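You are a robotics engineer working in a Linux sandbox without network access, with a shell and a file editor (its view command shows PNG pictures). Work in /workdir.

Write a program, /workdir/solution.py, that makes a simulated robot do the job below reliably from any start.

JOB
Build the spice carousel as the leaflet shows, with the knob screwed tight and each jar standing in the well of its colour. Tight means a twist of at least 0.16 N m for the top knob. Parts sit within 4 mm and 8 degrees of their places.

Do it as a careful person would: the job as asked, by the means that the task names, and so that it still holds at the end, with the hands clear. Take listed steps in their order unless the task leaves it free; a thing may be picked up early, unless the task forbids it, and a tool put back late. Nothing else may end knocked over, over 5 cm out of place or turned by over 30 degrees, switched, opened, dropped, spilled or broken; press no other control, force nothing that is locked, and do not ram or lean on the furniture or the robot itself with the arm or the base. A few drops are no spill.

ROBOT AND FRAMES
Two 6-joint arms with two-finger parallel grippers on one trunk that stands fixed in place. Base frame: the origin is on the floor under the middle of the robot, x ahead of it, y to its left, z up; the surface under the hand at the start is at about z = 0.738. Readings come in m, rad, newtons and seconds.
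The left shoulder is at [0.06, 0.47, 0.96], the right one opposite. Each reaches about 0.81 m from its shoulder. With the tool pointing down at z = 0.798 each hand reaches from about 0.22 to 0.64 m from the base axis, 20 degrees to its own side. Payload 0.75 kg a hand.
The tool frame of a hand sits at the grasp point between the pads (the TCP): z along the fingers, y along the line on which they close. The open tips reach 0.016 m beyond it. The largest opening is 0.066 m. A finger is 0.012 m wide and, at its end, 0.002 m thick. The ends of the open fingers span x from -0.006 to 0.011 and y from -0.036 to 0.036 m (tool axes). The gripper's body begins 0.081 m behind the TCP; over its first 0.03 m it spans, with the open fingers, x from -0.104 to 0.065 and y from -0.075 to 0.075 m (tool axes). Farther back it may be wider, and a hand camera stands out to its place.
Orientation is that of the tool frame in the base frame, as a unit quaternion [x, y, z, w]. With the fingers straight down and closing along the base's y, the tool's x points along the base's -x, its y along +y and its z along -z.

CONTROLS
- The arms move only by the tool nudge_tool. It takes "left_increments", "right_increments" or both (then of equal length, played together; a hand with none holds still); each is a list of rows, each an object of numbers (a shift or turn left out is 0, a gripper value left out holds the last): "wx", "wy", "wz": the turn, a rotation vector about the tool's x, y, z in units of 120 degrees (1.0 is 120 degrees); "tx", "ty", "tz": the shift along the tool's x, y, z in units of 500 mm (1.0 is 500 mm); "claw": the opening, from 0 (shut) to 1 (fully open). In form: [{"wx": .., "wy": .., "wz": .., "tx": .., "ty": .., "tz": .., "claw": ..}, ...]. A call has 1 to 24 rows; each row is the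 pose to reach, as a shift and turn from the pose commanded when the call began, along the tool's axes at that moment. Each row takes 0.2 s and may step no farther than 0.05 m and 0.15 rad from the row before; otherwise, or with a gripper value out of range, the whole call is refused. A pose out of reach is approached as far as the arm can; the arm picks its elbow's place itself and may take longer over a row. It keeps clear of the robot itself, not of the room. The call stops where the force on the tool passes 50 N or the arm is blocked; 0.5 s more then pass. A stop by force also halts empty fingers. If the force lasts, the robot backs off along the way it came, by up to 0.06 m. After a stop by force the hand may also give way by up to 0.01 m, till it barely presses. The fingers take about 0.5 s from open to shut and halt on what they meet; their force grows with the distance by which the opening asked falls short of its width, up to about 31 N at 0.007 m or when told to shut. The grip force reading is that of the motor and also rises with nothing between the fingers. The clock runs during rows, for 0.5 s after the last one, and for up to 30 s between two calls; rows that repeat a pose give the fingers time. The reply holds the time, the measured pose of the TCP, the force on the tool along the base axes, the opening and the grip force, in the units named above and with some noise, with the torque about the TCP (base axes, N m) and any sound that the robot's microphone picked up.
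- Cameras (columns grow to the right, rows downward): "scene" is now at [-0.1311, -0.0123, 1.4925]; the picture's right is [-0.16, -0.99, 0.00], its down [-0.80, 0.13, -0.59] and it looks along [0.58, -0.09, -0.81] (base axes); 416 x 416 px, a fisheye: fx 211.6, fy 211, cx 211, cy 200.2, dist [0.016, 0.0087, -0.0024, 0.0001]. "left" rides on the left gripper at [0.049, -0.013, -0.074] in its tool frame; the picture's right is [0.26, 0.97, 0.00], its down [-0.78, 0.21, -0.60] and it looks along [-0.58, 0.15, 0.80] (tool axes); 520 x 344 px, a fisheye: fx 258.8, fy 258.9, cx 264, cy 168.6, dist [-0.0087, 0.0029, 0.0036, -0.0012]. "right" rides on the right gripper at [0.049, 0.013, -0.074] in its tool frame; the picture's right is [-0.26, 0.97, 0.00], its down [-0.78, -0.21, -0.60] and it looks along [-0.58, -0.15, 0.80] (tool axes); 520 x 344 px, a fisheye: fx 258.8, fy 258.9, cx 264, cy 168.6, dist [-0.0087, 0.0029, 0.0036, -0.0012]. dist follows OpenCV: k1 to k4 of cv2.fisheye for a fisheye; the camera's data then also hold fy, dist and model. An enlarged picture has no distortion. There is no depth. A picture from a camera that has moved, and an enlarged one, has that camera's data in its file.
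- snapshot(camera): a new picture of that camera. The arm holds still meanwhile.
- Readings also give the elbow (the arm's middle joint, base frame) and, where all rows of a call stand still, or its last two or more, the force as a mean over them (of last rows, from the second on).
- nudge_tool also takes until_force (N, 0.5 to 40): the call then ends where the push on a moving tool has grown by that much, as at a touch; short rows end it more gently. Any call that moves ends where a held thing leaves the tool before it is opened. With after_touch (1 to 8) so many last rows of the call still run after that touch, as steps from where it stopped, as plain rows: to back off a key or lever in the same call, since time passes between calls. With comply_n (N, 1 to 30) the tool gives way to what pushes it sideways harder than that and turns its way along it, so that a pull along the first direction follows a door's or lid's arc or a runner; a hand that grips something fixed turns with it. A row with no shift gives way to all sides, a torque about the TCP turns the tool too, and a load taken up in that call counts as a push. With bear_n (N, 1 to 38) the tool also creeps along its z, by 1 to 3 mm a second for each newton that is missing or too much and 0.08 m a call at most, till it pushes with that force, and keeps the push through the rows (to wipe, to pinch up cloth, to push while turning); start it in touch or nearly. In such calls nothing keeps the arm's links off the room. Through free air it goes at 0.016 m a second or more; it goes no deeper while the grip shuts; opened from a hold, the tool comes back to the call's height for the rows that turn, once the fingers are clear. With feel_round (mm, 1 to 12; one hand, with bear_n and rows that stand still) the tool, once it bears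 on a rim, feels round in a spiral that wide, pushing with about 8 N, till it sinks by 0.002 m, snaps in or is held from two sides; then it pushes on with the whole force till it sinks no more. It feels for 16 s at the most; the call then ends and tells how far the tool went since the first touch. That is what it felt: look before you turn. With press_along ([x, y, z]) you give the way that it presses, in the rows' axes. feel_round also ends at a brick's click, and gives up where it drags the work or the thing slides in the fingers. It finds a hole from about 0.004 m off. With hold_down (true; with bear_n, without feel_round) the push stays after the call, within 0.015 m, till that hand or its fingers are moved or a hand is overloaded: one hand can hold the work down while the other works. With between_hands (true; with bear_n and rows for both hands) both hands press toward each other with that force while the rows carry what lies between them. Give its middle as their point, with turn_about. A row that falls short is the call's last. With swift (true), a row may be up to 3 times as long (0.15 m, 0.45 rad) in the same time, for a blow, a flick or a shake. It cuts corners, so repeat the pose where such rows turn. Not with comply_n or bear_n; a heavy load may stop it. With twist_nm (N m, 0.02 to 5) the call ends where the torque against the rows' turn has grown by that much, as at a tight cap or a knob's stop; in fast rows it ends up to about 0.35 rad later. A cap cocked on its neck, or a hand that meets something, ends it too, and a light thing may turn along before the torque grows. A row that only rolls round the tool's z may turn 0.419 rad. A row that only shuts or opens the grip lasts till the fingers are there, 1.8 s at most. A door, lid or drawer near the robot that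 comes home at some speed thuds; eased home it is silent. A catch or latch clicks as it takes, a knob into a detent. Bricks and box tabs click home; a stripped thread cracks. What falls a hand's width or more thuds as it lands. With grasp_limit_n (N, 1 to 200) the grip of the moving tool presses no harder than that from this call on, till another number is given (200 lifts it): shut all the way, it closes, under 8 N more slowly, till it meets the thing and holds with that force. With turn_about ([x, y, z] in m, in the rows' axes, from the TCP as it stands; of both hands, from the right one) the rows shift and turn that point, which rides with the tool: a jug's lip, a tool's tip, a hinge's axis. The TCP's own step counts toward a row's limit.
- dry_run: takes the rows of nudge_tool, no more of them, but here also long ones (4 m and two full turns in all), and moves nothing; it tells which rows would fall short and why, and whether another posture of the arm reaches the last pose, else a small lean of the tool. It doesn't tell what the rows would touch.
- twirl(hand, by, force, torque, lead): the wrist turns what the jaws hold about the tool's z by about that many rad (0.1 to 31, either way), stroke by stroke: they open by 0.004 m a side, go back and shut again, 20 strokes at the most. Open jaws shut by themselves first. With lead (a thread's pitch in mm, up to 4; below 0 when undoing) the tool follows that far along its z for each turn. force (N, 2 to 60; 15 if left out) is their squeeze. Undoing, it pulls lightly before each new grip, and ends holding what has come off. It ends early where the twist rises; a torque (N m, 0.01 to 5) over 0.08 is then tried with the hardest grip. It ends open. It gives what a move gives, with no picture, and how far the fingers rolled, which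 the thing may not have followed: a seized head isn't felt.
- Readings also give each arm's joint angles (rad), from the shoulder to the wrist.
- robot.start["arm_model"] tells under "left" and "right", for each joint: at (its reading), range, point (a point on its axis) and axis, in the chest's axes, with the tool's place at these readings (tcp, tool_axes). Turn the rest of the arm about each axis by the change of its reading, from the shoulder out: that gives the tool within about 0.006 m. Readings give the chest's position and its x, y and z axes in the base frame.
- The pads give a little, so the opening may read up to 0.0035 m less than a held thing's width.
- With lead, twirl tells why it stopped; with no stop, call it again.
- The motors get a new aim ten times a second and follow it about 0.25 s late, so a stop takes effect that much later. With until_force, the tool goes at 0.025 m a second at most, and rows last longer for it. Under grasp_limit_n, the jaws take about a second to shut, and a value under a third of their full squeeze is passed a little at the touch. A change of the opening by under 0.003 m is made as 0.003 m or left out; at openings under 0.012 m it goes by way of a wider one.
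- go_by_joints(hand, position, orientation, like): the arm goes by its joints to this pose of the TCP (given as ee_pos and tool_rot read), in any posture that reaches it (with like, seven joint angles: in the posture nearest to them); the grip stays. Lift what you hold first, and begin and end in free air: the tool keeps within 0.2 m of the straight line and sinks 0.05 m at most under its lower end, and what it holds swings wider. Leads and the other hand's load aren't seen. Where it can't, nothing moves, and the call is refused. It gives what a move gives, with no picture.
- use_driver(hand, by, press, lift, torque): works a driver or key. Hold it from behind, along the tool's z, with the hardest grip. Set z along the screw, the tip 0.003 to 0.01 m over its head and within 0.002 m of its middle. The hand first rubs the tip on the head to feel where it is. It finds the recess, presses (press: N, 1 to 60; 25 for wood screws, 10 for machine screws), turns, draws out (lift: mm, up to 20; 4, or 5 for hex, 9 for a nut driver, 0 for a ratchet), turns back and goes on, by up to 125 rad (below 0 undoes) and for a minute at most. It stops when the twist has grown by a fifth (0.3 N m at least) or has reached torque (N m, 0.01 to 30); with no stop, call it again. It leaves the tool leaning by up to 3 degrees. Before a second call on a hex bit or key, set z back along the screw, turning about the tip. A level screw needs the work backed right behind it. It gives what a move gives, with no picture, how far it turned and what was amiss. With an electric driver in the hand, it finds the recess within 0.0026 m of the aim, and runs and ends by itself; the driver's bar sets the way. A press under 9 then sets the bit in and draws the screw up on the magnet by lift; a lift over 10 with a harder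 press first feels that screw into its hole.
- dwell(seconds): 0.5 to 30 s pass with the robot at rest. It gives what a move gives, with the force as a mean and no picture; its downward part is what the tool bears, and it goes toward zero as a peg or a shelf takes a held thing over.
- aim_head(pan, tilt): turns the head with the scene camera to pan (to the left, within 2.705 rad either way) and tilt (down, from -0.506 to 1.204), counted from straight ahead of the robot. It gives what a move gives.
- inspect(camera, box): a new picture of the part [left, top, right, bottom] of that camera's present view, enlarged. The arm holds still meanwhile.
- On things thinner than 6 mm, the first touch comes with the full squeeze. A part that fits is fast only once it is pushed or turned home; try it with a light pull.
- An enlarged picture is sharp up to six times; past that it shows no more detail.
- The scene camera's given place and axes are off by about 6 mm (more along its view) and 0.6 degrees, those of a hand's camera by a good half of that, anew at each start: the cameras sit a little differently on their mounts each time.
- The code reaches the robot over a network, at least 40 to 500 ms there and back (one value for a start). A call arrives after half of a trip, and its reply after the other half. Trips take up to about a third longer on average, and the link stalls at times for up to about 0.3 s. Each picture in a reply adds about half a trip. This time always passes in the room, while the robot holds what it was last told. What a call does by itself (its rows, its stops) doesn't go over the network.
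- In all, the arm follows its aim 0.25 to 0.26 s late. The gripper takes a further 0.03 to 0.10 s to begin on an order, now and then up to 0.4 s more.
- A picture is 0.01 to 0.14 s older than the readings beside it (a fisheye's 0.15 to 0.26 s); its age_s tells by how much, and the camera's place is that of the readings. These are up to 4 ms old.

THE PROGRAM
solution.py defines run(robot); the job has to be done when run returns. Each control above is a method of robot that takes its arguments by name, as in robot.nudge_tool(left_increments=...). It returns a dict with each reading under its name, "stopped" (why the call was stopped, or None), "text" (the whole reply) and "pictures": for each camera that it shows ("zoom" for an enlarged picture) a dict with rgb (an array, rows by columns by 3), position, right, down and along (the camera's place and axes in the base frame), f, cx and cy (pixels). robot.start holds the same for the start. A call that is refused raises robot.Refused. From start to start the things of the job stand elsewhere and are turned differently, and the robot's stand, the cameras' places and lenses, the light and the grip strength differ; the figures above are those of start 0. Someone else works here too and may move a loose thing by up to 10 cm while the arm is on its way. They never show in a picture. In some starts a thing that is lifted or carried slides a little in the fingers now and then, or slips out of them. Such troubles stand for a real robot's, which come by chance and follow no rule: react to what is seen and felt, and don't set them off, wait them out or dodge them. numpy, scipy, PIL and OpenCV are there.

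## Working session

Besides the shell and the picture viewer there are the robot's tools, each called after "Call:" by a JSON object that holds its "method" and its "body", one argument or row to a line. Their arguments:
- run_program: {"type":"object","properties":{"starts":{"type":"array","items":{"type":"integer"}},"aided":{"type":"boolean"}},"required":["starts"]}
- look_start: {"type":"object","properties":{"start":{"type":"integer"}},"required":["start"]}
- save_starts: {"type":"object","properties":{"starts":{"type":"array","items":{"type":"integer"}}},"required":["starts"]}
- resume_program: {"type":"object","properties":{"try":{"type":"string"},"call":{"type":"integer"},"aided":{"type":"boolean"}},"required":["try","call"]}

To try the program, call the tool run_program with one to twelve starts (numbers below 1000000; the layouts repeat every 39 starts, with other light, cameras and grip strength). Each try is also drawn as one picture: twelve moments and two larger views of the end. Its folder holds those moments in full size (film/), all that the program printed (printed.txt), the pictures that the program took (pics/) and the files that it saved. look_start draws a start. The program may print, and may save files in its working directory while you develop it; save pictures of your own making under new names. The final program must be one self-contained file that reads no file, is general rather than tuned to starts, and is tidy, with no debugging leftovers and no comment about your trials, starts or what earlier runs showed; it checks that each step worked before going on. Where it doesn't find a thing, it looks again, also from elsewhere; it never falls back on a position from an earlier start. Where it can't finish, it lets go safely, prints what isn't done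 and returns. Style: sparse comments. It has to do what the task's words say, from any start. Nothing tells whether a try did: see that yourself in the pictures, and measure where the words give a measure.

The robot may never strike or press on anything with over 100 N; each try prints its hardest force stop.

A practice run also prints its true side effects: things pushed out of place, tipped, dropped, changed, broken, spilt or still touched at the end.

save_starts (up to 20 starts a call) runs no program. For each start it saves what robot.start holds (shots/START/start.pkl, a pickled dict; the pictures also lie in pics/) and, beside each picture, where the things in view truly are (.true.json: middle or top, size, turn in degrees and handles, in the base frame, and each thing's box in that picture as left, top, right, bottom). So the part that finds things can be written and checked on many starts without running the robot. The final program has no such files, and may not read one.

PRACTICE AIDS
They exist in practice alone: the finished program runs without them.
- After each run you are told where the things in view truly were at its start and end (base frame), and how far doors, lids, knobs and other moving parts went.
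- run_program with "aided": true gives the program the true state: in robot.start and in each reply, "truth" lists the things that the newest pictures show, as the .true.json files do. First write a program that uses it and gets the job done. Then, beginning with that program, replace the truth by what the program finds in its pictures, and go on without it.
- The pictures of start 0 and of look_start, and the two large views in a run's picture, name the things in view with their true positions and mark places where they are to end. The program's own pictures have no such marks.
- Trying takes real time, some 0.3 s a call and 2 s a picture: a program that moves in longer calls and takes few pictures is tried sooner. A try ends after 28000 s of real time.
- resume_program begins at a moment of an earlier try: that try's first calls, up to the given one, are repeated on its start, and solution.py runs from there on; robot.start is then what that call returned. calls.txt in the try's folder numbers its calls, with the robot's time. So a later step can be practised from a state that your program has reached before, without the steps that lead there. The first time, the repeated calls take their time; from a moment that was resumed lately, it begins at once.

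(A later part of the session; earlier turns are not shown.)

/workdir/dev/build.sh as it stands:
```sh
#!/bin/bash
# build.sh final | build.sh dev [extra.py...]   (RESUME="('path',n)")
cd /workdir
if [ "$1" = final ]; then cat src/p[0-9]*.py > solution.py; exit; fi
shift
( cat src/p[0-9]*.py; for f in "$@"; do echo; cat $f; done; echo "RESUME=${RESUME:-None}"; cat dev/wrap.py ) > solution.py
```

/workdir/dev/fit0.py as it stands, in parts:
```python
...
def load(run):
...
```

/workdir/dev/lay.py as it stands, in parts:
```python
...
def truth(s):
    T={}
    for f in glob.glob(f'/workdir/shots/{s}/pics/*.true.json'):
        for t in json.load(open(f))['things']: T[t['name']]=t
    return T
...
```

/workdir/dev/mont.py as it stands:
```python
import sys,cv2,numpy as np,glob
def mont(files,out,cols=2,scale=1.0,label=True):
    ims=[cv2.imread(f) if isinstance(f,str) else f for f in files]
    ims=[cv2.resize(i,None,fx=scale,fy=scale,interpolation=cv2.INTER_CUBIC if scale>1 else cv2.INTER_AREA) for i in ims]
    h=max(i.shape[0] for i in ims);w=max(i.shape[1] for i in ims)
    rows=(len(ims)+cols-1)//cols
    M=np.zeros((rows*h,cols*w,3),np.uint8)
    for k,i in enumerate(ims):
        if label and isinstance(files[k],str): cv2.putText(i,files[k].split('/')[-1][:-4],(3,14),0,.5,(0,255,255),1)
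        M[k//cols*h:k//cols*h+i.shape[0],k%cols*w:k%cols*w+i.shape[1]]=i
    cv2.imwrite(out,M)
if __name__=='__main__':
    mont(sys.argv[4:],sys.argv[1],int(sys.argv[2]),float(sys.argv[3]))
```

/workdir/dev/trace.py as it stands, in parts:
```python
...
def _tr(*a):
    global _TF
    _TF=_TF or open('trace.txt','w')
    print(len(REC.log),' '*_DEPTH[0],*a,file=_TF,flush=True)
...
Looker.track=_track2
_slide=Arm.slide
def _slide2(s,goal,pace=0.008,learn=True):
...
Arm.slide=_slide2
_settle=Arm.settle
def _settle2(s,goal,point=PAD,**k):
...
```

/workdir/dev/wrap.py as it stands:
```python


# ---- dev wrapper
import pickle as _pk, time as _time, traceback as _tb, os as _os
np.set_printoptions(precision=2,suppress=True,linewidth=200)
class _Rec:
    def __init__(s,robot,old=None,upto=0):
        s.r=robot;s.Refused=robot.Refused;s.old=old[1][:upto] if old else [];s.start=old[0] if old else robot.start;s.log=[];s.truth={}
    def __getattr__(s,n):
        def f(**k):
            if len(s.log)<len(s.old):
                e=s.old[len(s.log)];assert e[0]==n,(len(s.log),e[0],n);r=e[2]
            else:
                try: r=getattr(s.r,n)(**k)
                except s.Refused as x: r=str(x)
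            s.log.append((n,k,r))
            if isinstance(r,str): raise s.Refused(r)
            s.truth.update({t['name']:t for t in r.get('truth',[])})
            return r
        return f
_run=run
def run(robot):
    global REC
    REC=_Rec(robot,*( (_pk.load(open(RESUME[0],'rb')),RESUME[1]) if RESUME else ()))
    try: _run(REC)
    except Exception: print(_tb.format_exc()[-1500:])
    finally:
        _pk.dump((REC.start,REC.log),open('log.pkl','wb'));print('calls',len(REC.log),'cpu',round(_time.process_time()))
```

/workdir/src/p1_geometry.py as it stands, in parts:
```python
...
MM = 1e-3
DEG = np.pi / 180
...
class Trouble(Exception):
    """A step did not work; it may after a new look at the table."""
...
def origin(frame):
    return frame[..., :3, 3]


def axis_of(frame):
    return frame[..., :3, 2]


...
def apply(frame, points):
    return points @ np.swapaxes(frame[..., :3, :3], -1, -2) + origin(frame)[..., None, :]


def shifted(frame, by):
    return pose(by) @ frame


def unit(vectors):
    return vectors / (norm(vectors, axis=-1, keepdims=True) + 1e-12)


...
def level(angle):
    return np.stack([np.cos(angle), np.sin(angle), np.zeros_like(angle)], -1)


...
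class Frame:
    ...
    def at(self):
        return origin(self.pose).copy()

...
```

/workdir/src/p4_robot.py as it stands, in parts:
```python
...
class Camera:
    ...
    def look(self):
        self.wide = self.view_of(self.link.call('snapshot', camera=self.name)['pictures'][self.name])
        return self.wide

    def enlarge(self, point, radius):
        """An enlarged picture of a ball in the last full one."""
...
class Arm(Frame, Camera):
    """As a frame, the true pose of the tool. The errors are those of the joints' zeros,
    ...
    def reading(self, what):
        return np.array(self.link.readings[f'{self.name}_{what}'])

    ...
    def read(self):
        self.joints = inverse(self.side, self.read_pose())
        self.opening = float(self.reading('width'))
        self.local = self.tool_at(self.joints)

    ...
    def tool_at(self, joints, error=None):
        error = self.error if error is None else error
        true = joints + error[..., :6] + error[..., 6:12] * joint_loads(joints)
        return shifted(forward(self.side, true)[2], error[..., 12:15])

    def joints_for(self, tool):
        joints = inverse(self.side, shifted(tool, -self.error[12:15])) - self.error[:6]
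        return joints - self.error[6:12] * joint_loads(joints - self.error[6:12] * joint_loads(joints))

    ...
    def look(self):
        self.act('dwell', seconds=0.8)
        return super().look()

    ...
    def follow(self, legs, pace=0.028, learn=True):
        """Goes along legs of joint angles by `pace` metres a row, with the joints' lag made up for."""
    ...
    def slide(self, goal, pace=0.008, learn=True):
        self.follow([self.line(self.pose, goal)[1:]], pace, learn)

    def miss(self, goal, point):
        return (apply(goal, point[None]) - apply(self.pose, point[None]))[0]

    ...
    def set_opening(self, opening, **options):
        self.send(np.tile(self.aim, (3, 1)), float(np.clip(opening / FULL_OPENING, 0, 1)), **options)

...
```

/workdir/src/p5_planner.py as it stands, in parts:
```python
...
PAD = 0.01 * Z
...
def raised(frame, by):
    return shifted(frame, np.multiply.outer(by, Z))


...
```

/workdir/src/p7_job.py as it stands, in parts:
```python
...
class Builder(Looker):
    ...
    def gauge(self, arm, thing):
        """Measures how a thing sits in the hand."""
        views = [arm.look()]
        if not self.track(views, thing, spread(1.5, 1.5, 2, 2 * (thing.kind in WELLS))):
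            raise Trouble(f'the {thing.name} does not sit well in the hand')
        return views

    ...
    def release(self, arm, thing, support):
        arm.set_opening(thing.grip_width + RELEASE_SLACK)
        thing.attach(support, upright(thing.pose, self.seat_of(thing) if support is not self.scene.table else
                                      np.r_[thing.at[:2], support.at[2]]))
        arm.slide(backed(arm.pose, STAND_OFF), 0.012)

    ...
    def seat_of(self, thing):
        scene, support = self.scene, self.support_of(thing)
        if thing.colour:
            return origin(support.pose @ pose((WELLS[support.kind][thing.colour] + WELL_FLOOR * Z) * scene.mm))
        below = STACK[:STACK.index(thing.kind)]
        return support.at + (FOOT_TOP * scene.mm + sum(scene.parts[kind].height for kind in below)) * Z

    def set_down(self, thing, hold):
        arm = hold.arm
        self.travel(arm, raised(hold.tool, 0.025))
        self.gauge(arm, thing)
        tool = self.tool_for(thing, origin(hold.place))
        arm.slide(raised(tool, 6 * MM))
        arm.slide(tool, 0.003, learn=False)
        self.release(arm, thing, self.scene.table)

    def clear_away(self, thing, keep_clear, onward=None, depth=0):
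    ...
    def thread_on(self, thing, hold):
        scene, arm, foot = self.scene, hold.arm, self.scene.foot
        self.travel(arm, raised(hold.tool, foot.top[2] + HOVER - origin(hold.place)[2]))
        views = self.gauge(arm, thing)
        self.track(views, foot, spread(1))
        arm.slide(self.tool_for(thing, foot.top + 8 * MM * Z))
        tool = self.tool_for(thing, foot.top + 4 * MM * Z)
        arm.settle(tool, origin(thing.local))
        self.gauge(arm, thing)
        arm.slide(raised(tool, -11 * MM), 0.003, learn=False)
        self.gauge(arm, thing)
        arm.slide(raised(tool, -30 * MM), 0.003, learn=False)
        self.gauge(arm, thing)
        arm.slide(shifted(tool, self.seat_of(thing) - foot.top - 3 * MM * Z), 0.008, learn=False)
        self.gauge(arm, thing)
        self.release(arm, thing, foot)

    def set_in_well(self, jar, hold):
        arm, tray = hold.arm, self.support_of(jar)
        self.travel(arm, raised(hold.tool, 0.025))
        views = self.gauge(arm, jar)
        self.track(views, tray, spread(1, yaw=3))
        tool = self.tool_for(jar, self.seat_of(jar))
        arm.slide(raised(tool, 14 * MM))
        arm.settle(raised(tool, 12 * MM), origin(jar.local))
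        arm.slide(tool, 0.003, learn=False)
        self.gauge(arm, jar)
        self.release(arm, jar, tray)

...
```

View /workdir/dev/m.png

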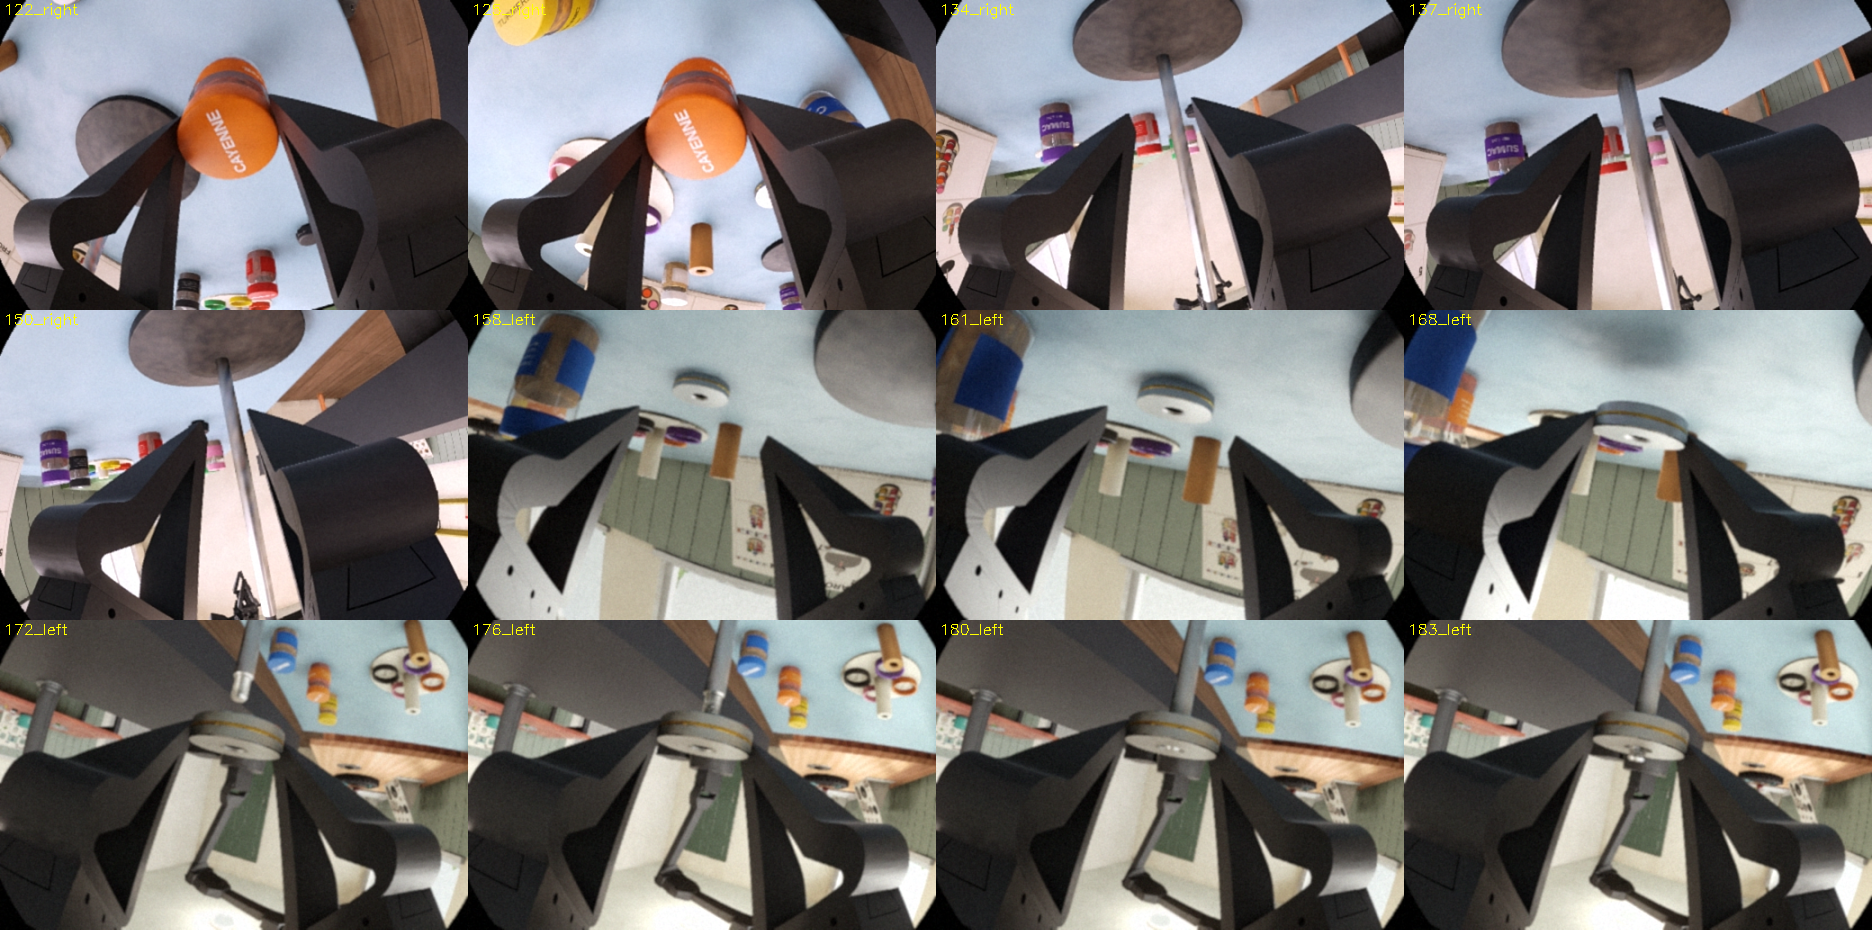

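```bash
cd /workdir && python3 - <<'E'
s=open('src/p7_job.py').read()
i=s.index("        arm.slide(raised(tool, -30 * MM), 0.003, learn=False)");j=s.index("    def set_in_well")
s=s[:i]+'''        if not self.ease(arm, raised(tool, -4 * MM - 14 * scene.mm - 6 * MM)):
            raise Trouble('caught')
        self.gauge(arm, thing)
        seated = shifted(tool, self.seat_of(thing) - foot.top - 4 * MM * Z)
        drop = arm.at[2] - origin(seated)[2]
        for height in np.linspace(drop, 0, 2 + int(drop / 0.018))[1:]:
            if not self.ease(arm, raised(seated, height), 0.006, 5 * MM):
                raise Trouble('jammed')
        self.gauge(arm, thing)
        self.release(arm, thing, foot)

    def ease(self, arm, tool, pace=0.003, short=2.5 * MM):
        """Lowers the hand to a pose, working it to and fro if it catches; tells whether it got there."""
        arm.slide(tool, pace, learn=False)
        for count in range(10):
            if arm.at[2] - origin(tool)[2] < short:
                return True
            aside = (1.2 + 0.3 * count) * MM * level(count * 70 * DEG)
            arm.follow(arm.joints_for(shifted(tool, np.outer([1, -1, 0], aside))), 0.002, learn=False)
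        return False

'''+s[j:]
s=s.replace('''        arm.slide(tool, 0.003, learn=False)
        self.gauge(arm, jar)
''','''        if not self.ease(arm, tool):
            raise Trouble('jar caught')
        self.gauge(arm, jar)
''').replace("        arm.slide(raised(tool, -11 * MM), 0.003, learn=False)\n","        self.ease(arm, raised(tool, -11 * MM))\n")
open('src/p7_job.py','w').write(s)
s=open('dev/trace.py').read()
i=s.index("_slide=Arm.slide");j=s.index("_settle=")
s=s[:i]+'''_follow=Arm.follow
def _follow2(s,legs,pace=0.028,learn=True):
    _follow(s,legs,pace,learn)
    if not learn: _tr('wiggle' if len(legs)>1 else 'slide',(s.miss(s.tool_at(np.atleast_2d(legs[-1])[-1]),PAD)*1e3).round(1),'F',s.reading('wrist_force'))
Arm.follow=_follow2
'''+s[j:]
open('dev/trace.py','w').write(s)
s=open('dev/wrap.py').read()
s=s.replace("    except Exception: print(_tb.format_exc()[-1500:])","    except Exception as x: print([(f.name,f.lineno) for f in _tb.extract_tb(x.__traceback__) if f.name!='g'][2:],repr(x)[:300])")
open('dev/wrap.py','w').write(s)
E
sed -n 146,149p runs/012_start1/calls.txt; RESUME="('/workdir/runs/012_start1/log.pkl',148)" dev/build.sh dev dev/trace.py
```

```text
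146 315.5 s nudge_tool
147 316.9 s dwell
148 317.0 s snapshot
149 318.9 s nudge_tool
```

Call:
{"method": "resume_program", "body": {
  "try": "012_start1",
  "call": 148,
  "aided": true
}}

```text
start 1: the program ran to its end; ended at 381 s after 11 calls; force stops 0; side effects: carousel bearing is still touched; picture: runs/013_start1/film.png
truly, at the start (base frame, m): carousel foot middle [0.429, 0.017, 0.846], turned -89.0 degrees; thrust bearing middle [0.356, -0.128, 0.749], turned -5.0 degrees; wooden column middle [0.454, -0.15, 0.774], turned 131.0 degrees; paprika jar middle [0.427, 0.228, 0.776], turned 166.0 degrees; turmeric jar middle [0.301, -0.367, 0.776], turned 144.0 degrees; oregano jar middle [0.332, 0.442, 0.776], turned -11.0 degrees; cumin jar middle [0.269, -0.161, 0.776], turned 26.0 degrees; ginger jar middle [0.566, -0.121, 0.776], turned 147.0 degrees; large carousel tray middle [0.601, 0.416, 0.76], turned -118.0 degrees; cayenne jar middle [0.315, 0.009, 0.776], turned -104.0 degrees; sumac jar middle [0.538, 0.126, 0.776], turned -13.0 degrees; cloves jar middle [0.564, 0.231, 0.776], turned 66.0 degrees; nutmeg jar middle [0.322, 0.373, 0.776], turned -107.0 degrees; small carousel tray middle [0.463, -0.267, 0.781], turned 83.0 degrees; top knob middle [0.347, 0.21, 0.754], turned -124.0 degrees; leaflet middle [0.746, -0.028, 0.877], turned -91.0 degrees
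truly, at the end (base frame, m): carousel foot middle [0.328, 0.012, 0.846], turned -86.0 degrees; thrust bearing middle [0.328, 0.011, 0.937], turned -95.0 degrees; wooden column middle [0.454, -0.15, 0.774], turned 131.0 degrees; paprika jar middle [0.427, 0.228, 0.776], turned 166.0 degrees; turmeric jar middle [0.301, -0.367, 0.776], turned 144.0 degrees; oregano jar middle [0.332, 0.442, 0.776], turned -11.0 degrees; cumin jar middle [0.269, -0.161, 0.776], turned 26.0 degrees; ginger jar middle [0.566, -0.121, 0.776], turned 147.0 degrees; large carousel tray middle [0.601, 0.416, 0.76], turned -118.0 degrees; cayenne jar middle [0.301, -0.257, 0.776], turned -123.0 degrees; sumac jar middle [0.538, 0.126, 0.776], turned -13.0 degrees; cloves jar middle [0.564, 0.231, 0.776], turned 66.0 degrees; nutmeg jar middle [0.322, 0.373, 0.776], turned -107.0 degrees; small carousel tray middle [0.463, -0.267, 0.781], turned 83.0 degrees; top knob middle [0.347, 0.21, 0.754], turned -124.0 degrees; leaflet middle [0.746, -0.028, 0.877], turned -91.0 degrees
[('build', 1457), ('bring', 1450), ('thread_on', 1385)] Trouble('caught')
calls 159 cpu 31
```

```bash
cd /workdir; tail -13 runs/013_start1/trace.txt; python3 dev/mont.py dev/m.png 3 1 $(ls runs/009_start9/pics/*zoom.png | head -2) $(ls runs/013_start1/film/* | tail -1); ls runs/013_start1/film/
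```

```text
148    track bearing in left by left ok m 0.81 sh 0.8 moved [-0.2  0.2 -0. ] [ 0.1 -0.   0. ] tilt 0.6 h 194.3 | truth d [-7.  -0.4  2.2] tilt 1
149    slide [-0.5 -0.6 -7.2] F [-0.6  3.4  8.5]
150    wiggle [-0.5 -0.7 -7. ] F [-8.8  9.6  7.1]
151    wiggle [-0.2 -1.  -6.7] F [ 9.  -7.7  3.9]
152    wiggle [-0.3 -0.7 -5.3] F [ 9.3 -6.9  2.5]
153    wiggle [-0.3 -0.6 -5.1] F [ 8.9 -7.4  2.8]
154    wiggle [-0.4 -0.5 -5. ] F [-9.7  9.8  5.8]
155    wiggle [-0.5 -0.6 -4.9] F [-9.4  8.4  4.5]
156    wiggle [-0.3 -0.6 -4.9] F [ 10.8 -10.6   0.7]
157    wiggle [-0.8 -0.6 -4.8] F [ 9.  -7.8  2.7]
158    wiggle [-0.8 -0.5 -4.7] F [ 9.5 -7.3  0.3]
159    wiggle [-1.2 -0.4 -4.4] F [-9.  10.1  4.8]
159    TROUBLE caught
00_0s.png
01_36s.png
02_54s.png
03_78s.png
04_97s.png
05_117s.png
06_148s.png
07_183s.png
08_215s.png
09_267s.png
10_316s.png
11_381s.png
```

View /workdir/dev/m.png

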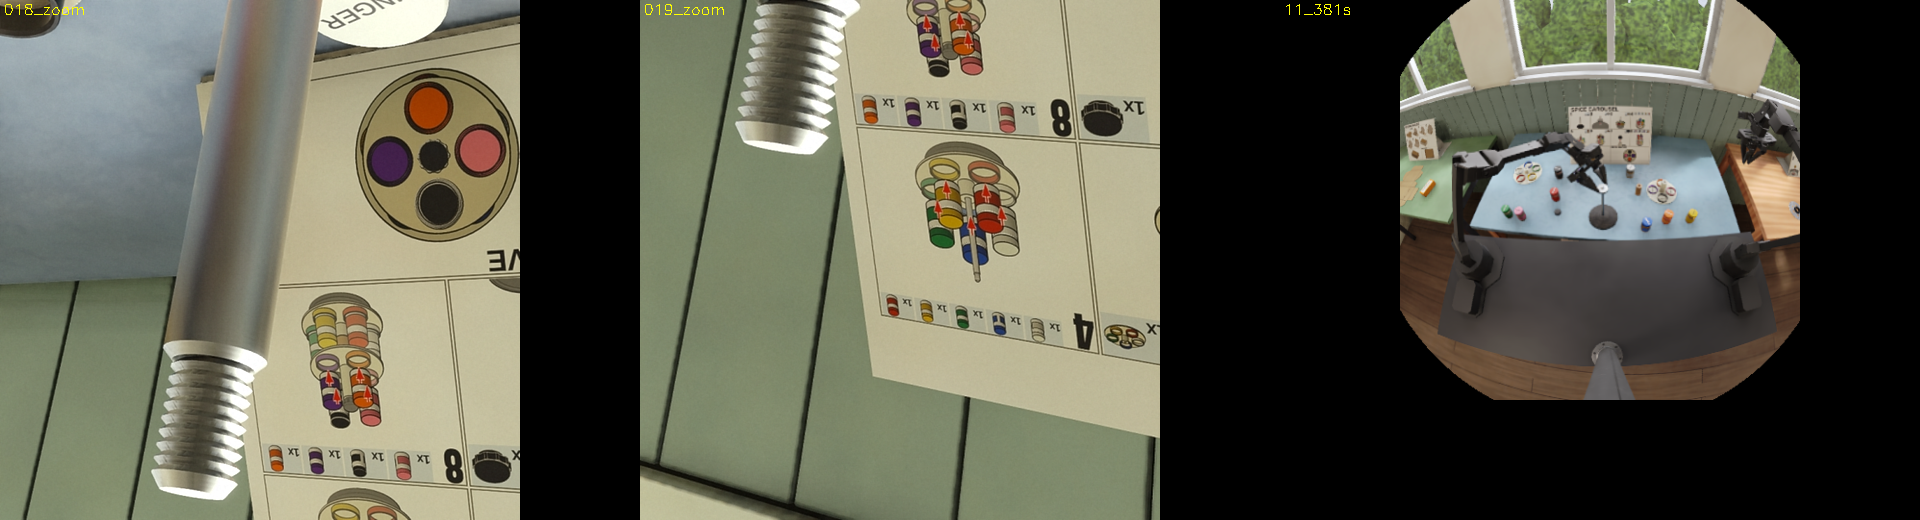

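```bash
cd /workdir && python3 - <<'E'
import pickle
st,log=pickle.load(open('runs/012_start1/log.pkl','rb'))
for i in (148,151): r=log[i][2];print(r['left_ee_pos'],r['left_width'],r['left_wrist_force'],r['text'][:200] if i>150 else '')
E
cat > dev/x1.py <<'E'
_ease=Builder.ease
def ease(self,arm,tool,*a,**k):
    if len(REC.log)<148: return _ease(self,arm,tool,*a,**k)
    b=self.scene.parts['bearing']
    def shot():
        arm.look();arm.enlarge(b.middle,.022);print(REC.truth['thrust bearing']['centre'],REC.truth['thrust bearing']['tilt'],arm.opening,(arm.miss(tool,PAD)*1e3).round(1))
    shot()
    arm.slide(raised(tool,4*MM),.002,learn=False);shot()
    arm.set_opening(b.grip_width+.006);print(REC.log[-1][2]['text'][-150:]);shot()
    raise Trouble('x')
Builder.ease=ease
E
RESUME="('/workdir/runs/012_start1/log.pkl',148)" dev/build.sh dev dev/trace.py dev/x1.py
```

```text
[0.3327, 0.0144, 0.9534] 0.0374 [0.0, 3.3, 14.8] 
[0.3335, 0.0153, 0.8651] 0.0088 [-2.2, 0.9, -0.2] clock: 323.7
left_ee_pos: [0.3335, 0.0153, 0.8651]
left_tool_rot: [0.811, 0.404, -0.377, 0.192]
left_wrist_force: [-2.2, 0.9, -0.2]
left_torque: [-0.03, -0.12, 0.14]
left_width: 0.0088
left_gripper_fo
```

Call:
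{"method": "resume_program", "body": {
  "try": "012_start1",
  "call": 148,
  "aided": true
}}

```text
start 1: the program ran to its end; ended at 354 s after 11 calls; force stops 0; side effects: none; picture: runs/014_start1/film.png
truly, at the start (base frame, m): carousel foot middle [0.429, 0.017, 0.846], turned -89.0 degrees; thrust bearing middle [0.356, -0.128, 0.749], turned -5.0 degrees; wooden column middle [0.454, -0.15, 0.774], turned 131.0 degrees; paprika jar middle [0.427, 0.228, 0.776], turned 166.0 degrees; turmeric jar middle [0.301, -0.367, 0.776], turned 144.0 degrees; oregano jar middle [0.332, 0.442, 0.776], turned -11.0 degrees; cumin jar middle [0.269, -0.161, 0.776], turned 26.0 degrees; ginger jar middle [0.566, -0.121, 0.776], turned 147.0 degrees; large carousel tray middle [0.601, 0.416, 0.76], turned -118.0 degrees; cayenne jar middle [0.315, 0.009, 0.776], turned -104.0 degrees; sumac jar middle [0.538, 0.126, 0.776], turned -13.0 degrees; cloves jar middle [0.564, 0.231, 0.776], turned 66.0 degrees; nutmeg jar middle [0.322, 0.373, 0.776], turned -107.0 degrees; small carousel tray middle [0.463, -0.267, 0.781], turned 83.0 degrees; top knob middle [0.347, 0.21, 0.754], turned -124.0 degrees; leaflet middle [0.746, -0.028, 0.877], turned -91.0 degrees
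truly, at the end (base frame, m): carousel foot middle [0.327, 0.012, 0.846], turned -85.0 degrees; thrust bearing middle [0.327, 0.012, 0.94], turned -95.0 degrees; wooden column middle [0.454, -0.15, 0.774], turned 131.0 degrees; paprika jar middle [0.427, 0.228, 0.776], turned 166.0 degrees; turmeric jar middle [0.301, -0.367, 0.776], turned 144.0 degrees; oregano jar middle [0.332, 0.442, 0.776], turned -11.0 degrees; cumin jar middle [0.269, -0.161, 0.776], turned 26.0 degrees; ginger jar middle [0.566, -0.121, 0.776], turned 147.0 degrees; large carousel tray middle [0.601, 0.416, 0.76], turned -118.0 degrees; cayenne jar middle [0.301, -0.257, 0.776], turned -123.0 degrees; sumac jar middle [0.538, 0.126, 0.776], turned -13.0 degrees; cloves jar middle [0.564, 0.231, 0.776], turned 66.0 degrees; nutmeg jar middle [0.322, 0.373, 0.776], turned -107.0 degrees; small carousel tray middle [0.463, -0.267, 0.781], turned 83.0 degrees; top knob middle [0.347, 0.21, 0.754], turned -124.0 degrees; leaflet middle [0.746, -0.028, 0.877], turned -91.0 degrees
[0.327, 0.012, 0.943] 1 0.0374 [  0.2  -1.4 -10.2]
[0.327, 0.012, 0.94] 1 0.0374 [-0.3 -1.2 -7.1]
: [1.222, -4.712]
chest position: [0.0001, -0.0, 0.96]
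chest axes: [[1.0, 0.0, 0.0], [0.0, 1.0, 0.0], [0.0, 0.0, 1.0]]
head pan, tilt: [-0.002, 0.902]
[0.327, 0.012, 0.94] 1 0.0444 [-0.4 -1.7 -2.2]
[('build', 1457), ('bring', 1450), ('thread_on', 1384), ('ease', 1525)] Trouble('x')
calls 159 cpu 30
```

```bash
cd /workdir; python3 dev/mont.py dev/m.png 3 1 $(ls runs/014_start1/pics/*zoom.png | tail -3)
```

```text
(no output)
```

View /workdir/dev/m.png

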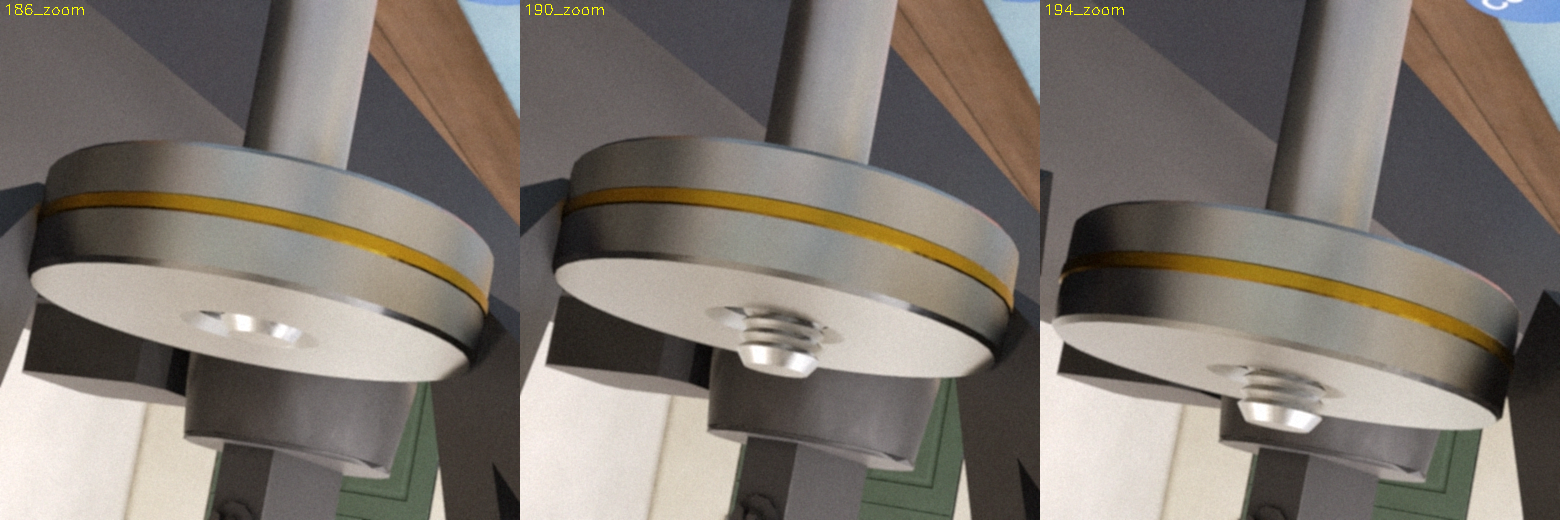

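```bash
cd /workdir && cat > dev/x1.py <<'E'
_ease=Builder.ease
def ease(self,arm,tool,*a,**k):
    if len(REC.log)<148: return _ease(self,arm,tool,*a,**k)
    b=self.scene.parts['bearing']
    def shot(z=0):
        arm.look()
        if z: arm.enlarge(apply(arm.pose,PAD[None])[0]-.01*Z,.03)
        t=REC.truth['thrust bearing'];print(t['centre'],t['tilt'],t['yaw'],REC.truth['carousel foot']['centre'],arm.at[2].round(4),arm.reading('mean force'))
    arm.slide(raised(tool,6*MM),.002,learn=False)
    arm.set_opening(b.grip_width+.008)
    tool=shifted(tool,4*MM*unit(axis_of(tool)*[1,1,0])*0)
    arm.slide(raised(tool,22*MM));arm.set_opening(.015)
    for i,d in enumerate((14,9,4,-1,-6,-11,-16,-21,-26)):
        arm.slide(raised(tool,d*MM),.003,learn=False);shot(i in(0,4,8))
    raise Trouble('x')
Builder.ease=ease
E
RESUME="('/workdir/runs/012_start1/log.pkl',148)" dev/build.sh dev dev/trace.py dev/x1.py
```

```text
(no output)
```

Call:
{"method": "resume_program", "body": {
  "try": "012_start1",
  "call": 148,
  "aided": true
}}

```text
start 1: the program ran to its end; ended at 387 s after 34 calls; force stops 0; side effects: carousel foot is still touched; carousel bearing is still touched; picture: runs/015_start1/film.png
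truly, at the start (base frame, m): carousel foot middle [0.429, 0.017, 0.846], turned -89.0 degrees; thrust bearing middle [0.356, -0.128, 0.749], turned -5.0 degrees; wooden column middle [0.454, -0.15, 0.774], turned 131.0 degrees; paprika jar middle [0.427, 0.228, 0.776], turned 166.0 degrees; turmeric jar middle [0.301, -0.367, 0.776], turned 144.0 degrees; oregano jar middle [0.332, 0.442, 0.776], turned -11.0 degrees; cumin jar middle [0.269, -0.161, 0.776], turned 26.0 degrees; ginger jar middle [0.566, -0.121, 0.776], turned 147.0 degrees; large carousel tray middle [0.601, 0.416, 0.76], turned -118.0 degrees; cayenne jar middle [0.315, 0.009, 0.776], turned -104.0 degrees; sumac jar middle [0.538, 0.126, 0.776], turned -13.0 degrees; cloves jar middle [0.564, 0.231, 0.776], turned 66.0 degrees; nutmeg jar middle [0.322, 0.373, 0.776], turned -107.0 degrees; small carousel tray middle [0.463, -0.267, 0.781], turned 83.0 degrees; top knob middle [0.347, 0.21, 0.754], turned -124.0 degrees; leaflet middle [0.746, -0.028, 0.877], turned -91.0 degrees
truly, at the end (base frame, m): carousel foot middle [0.327, 0.012, 0.846], turned -85.0 degrees; thrust bearing middle [0.327, 0.011, 0.937], turned -93.0 degrees; wooden column middle [0.454, -0.15, 0.774], turned 131.0 degrees; paprika jar middle [0.427, 0.228, 0.776], turned 166.0 degrees; turmeric jar middle [0.301, -0.367, 0.776], turned 144.0 degrees; oregano jar middle [0.332, 0.442, 0.776], turned -11.0 degrees; cumin jar middle [0.269, -0.161, 0.776], turned 26.0 degrees; ginger jar middle [0.566, -0.121, 0.776], turned 147.0 degrees; large carousel tray middle [0.601, 0.416, 0.76], turned -118.0 degrees; cayenne jar middle [0.301, -0.257, 0.776], turned -123.0 degrees; sumac jar middle [0.538, 0.126, 0.776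], turned -13.0 degrees; cloves jar middle [0.564, 0.231, 0.776], turned 66.0 degrees; nutmeg jar middle [0.322, 0.373, 0.776], turned -107.0 degrees; small carousel tray middle [0.463, -0.267, 0.781], turned 83.0 degrees; top knob middle [0.347, 0.21, 0.754], turned -124.0 degrees; leaflet middle [0.746, -0.028, 0.877], turned -91.0 degrees
[0.327, 0.012, 0.939] 0 -95.0 [0.327, 0.012, 0.846] 0.963 [ 1.47 -0.64  5.19]
[0.327, 0.012, 0.939] 1 -95.0 [0.327, 0.012, 0.846] 0.9628 [ 5.69 -4.04 10.11]
[0.327, 0.012, 0.939] 2 -95.0 [0.327, 0.012, 0.846] 0.9626 [ 6.56 -4.75 14.16]
[0.327, 0.012, 0.938] 13 -95.0 [0.327, 0.012, 0.846] 0.9603 [ 1.72 -2.59 12.03]
[0.327, 0.012, 0.938] 13 -95.0 [0.327, 0.012, 0.846] 0.9601 [ 2.36 -0.52 17.79]
[0.327, 0.012, 0.938] 13 -95.0 [0.327, 0.012, 0.846] 0.9601 [-2.76  4.38 19.12]
[0.327, 0.011, 0.938] 13 -95.0 [0.327, 0.012, 0.846] 0.9596 [-3.94  7.97 24.02]
[0.327, 0.011, 0.937] 13 -94.0 [0.327, 0.012, 0.846] 0.9587 [-8.2  10.69 25.49]
[0.327, 0.011, 0.937] 14 -93.0 [0.327, 0.012, 0.846] 0.9582 [-7.44 10.6  28.25]
[('build', 1457), ('bring', 1450), ('thread_on', 1384), ('ease', 1530)] Trouble('x')
calls 182 cpu 31
```

```bash
cd /workdir; python3 dev/mont.py dev/m.png 3 .7 $(ls runs/015_start1/pics/*zoom.png | tail -3)
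```

```text
(no output)
```

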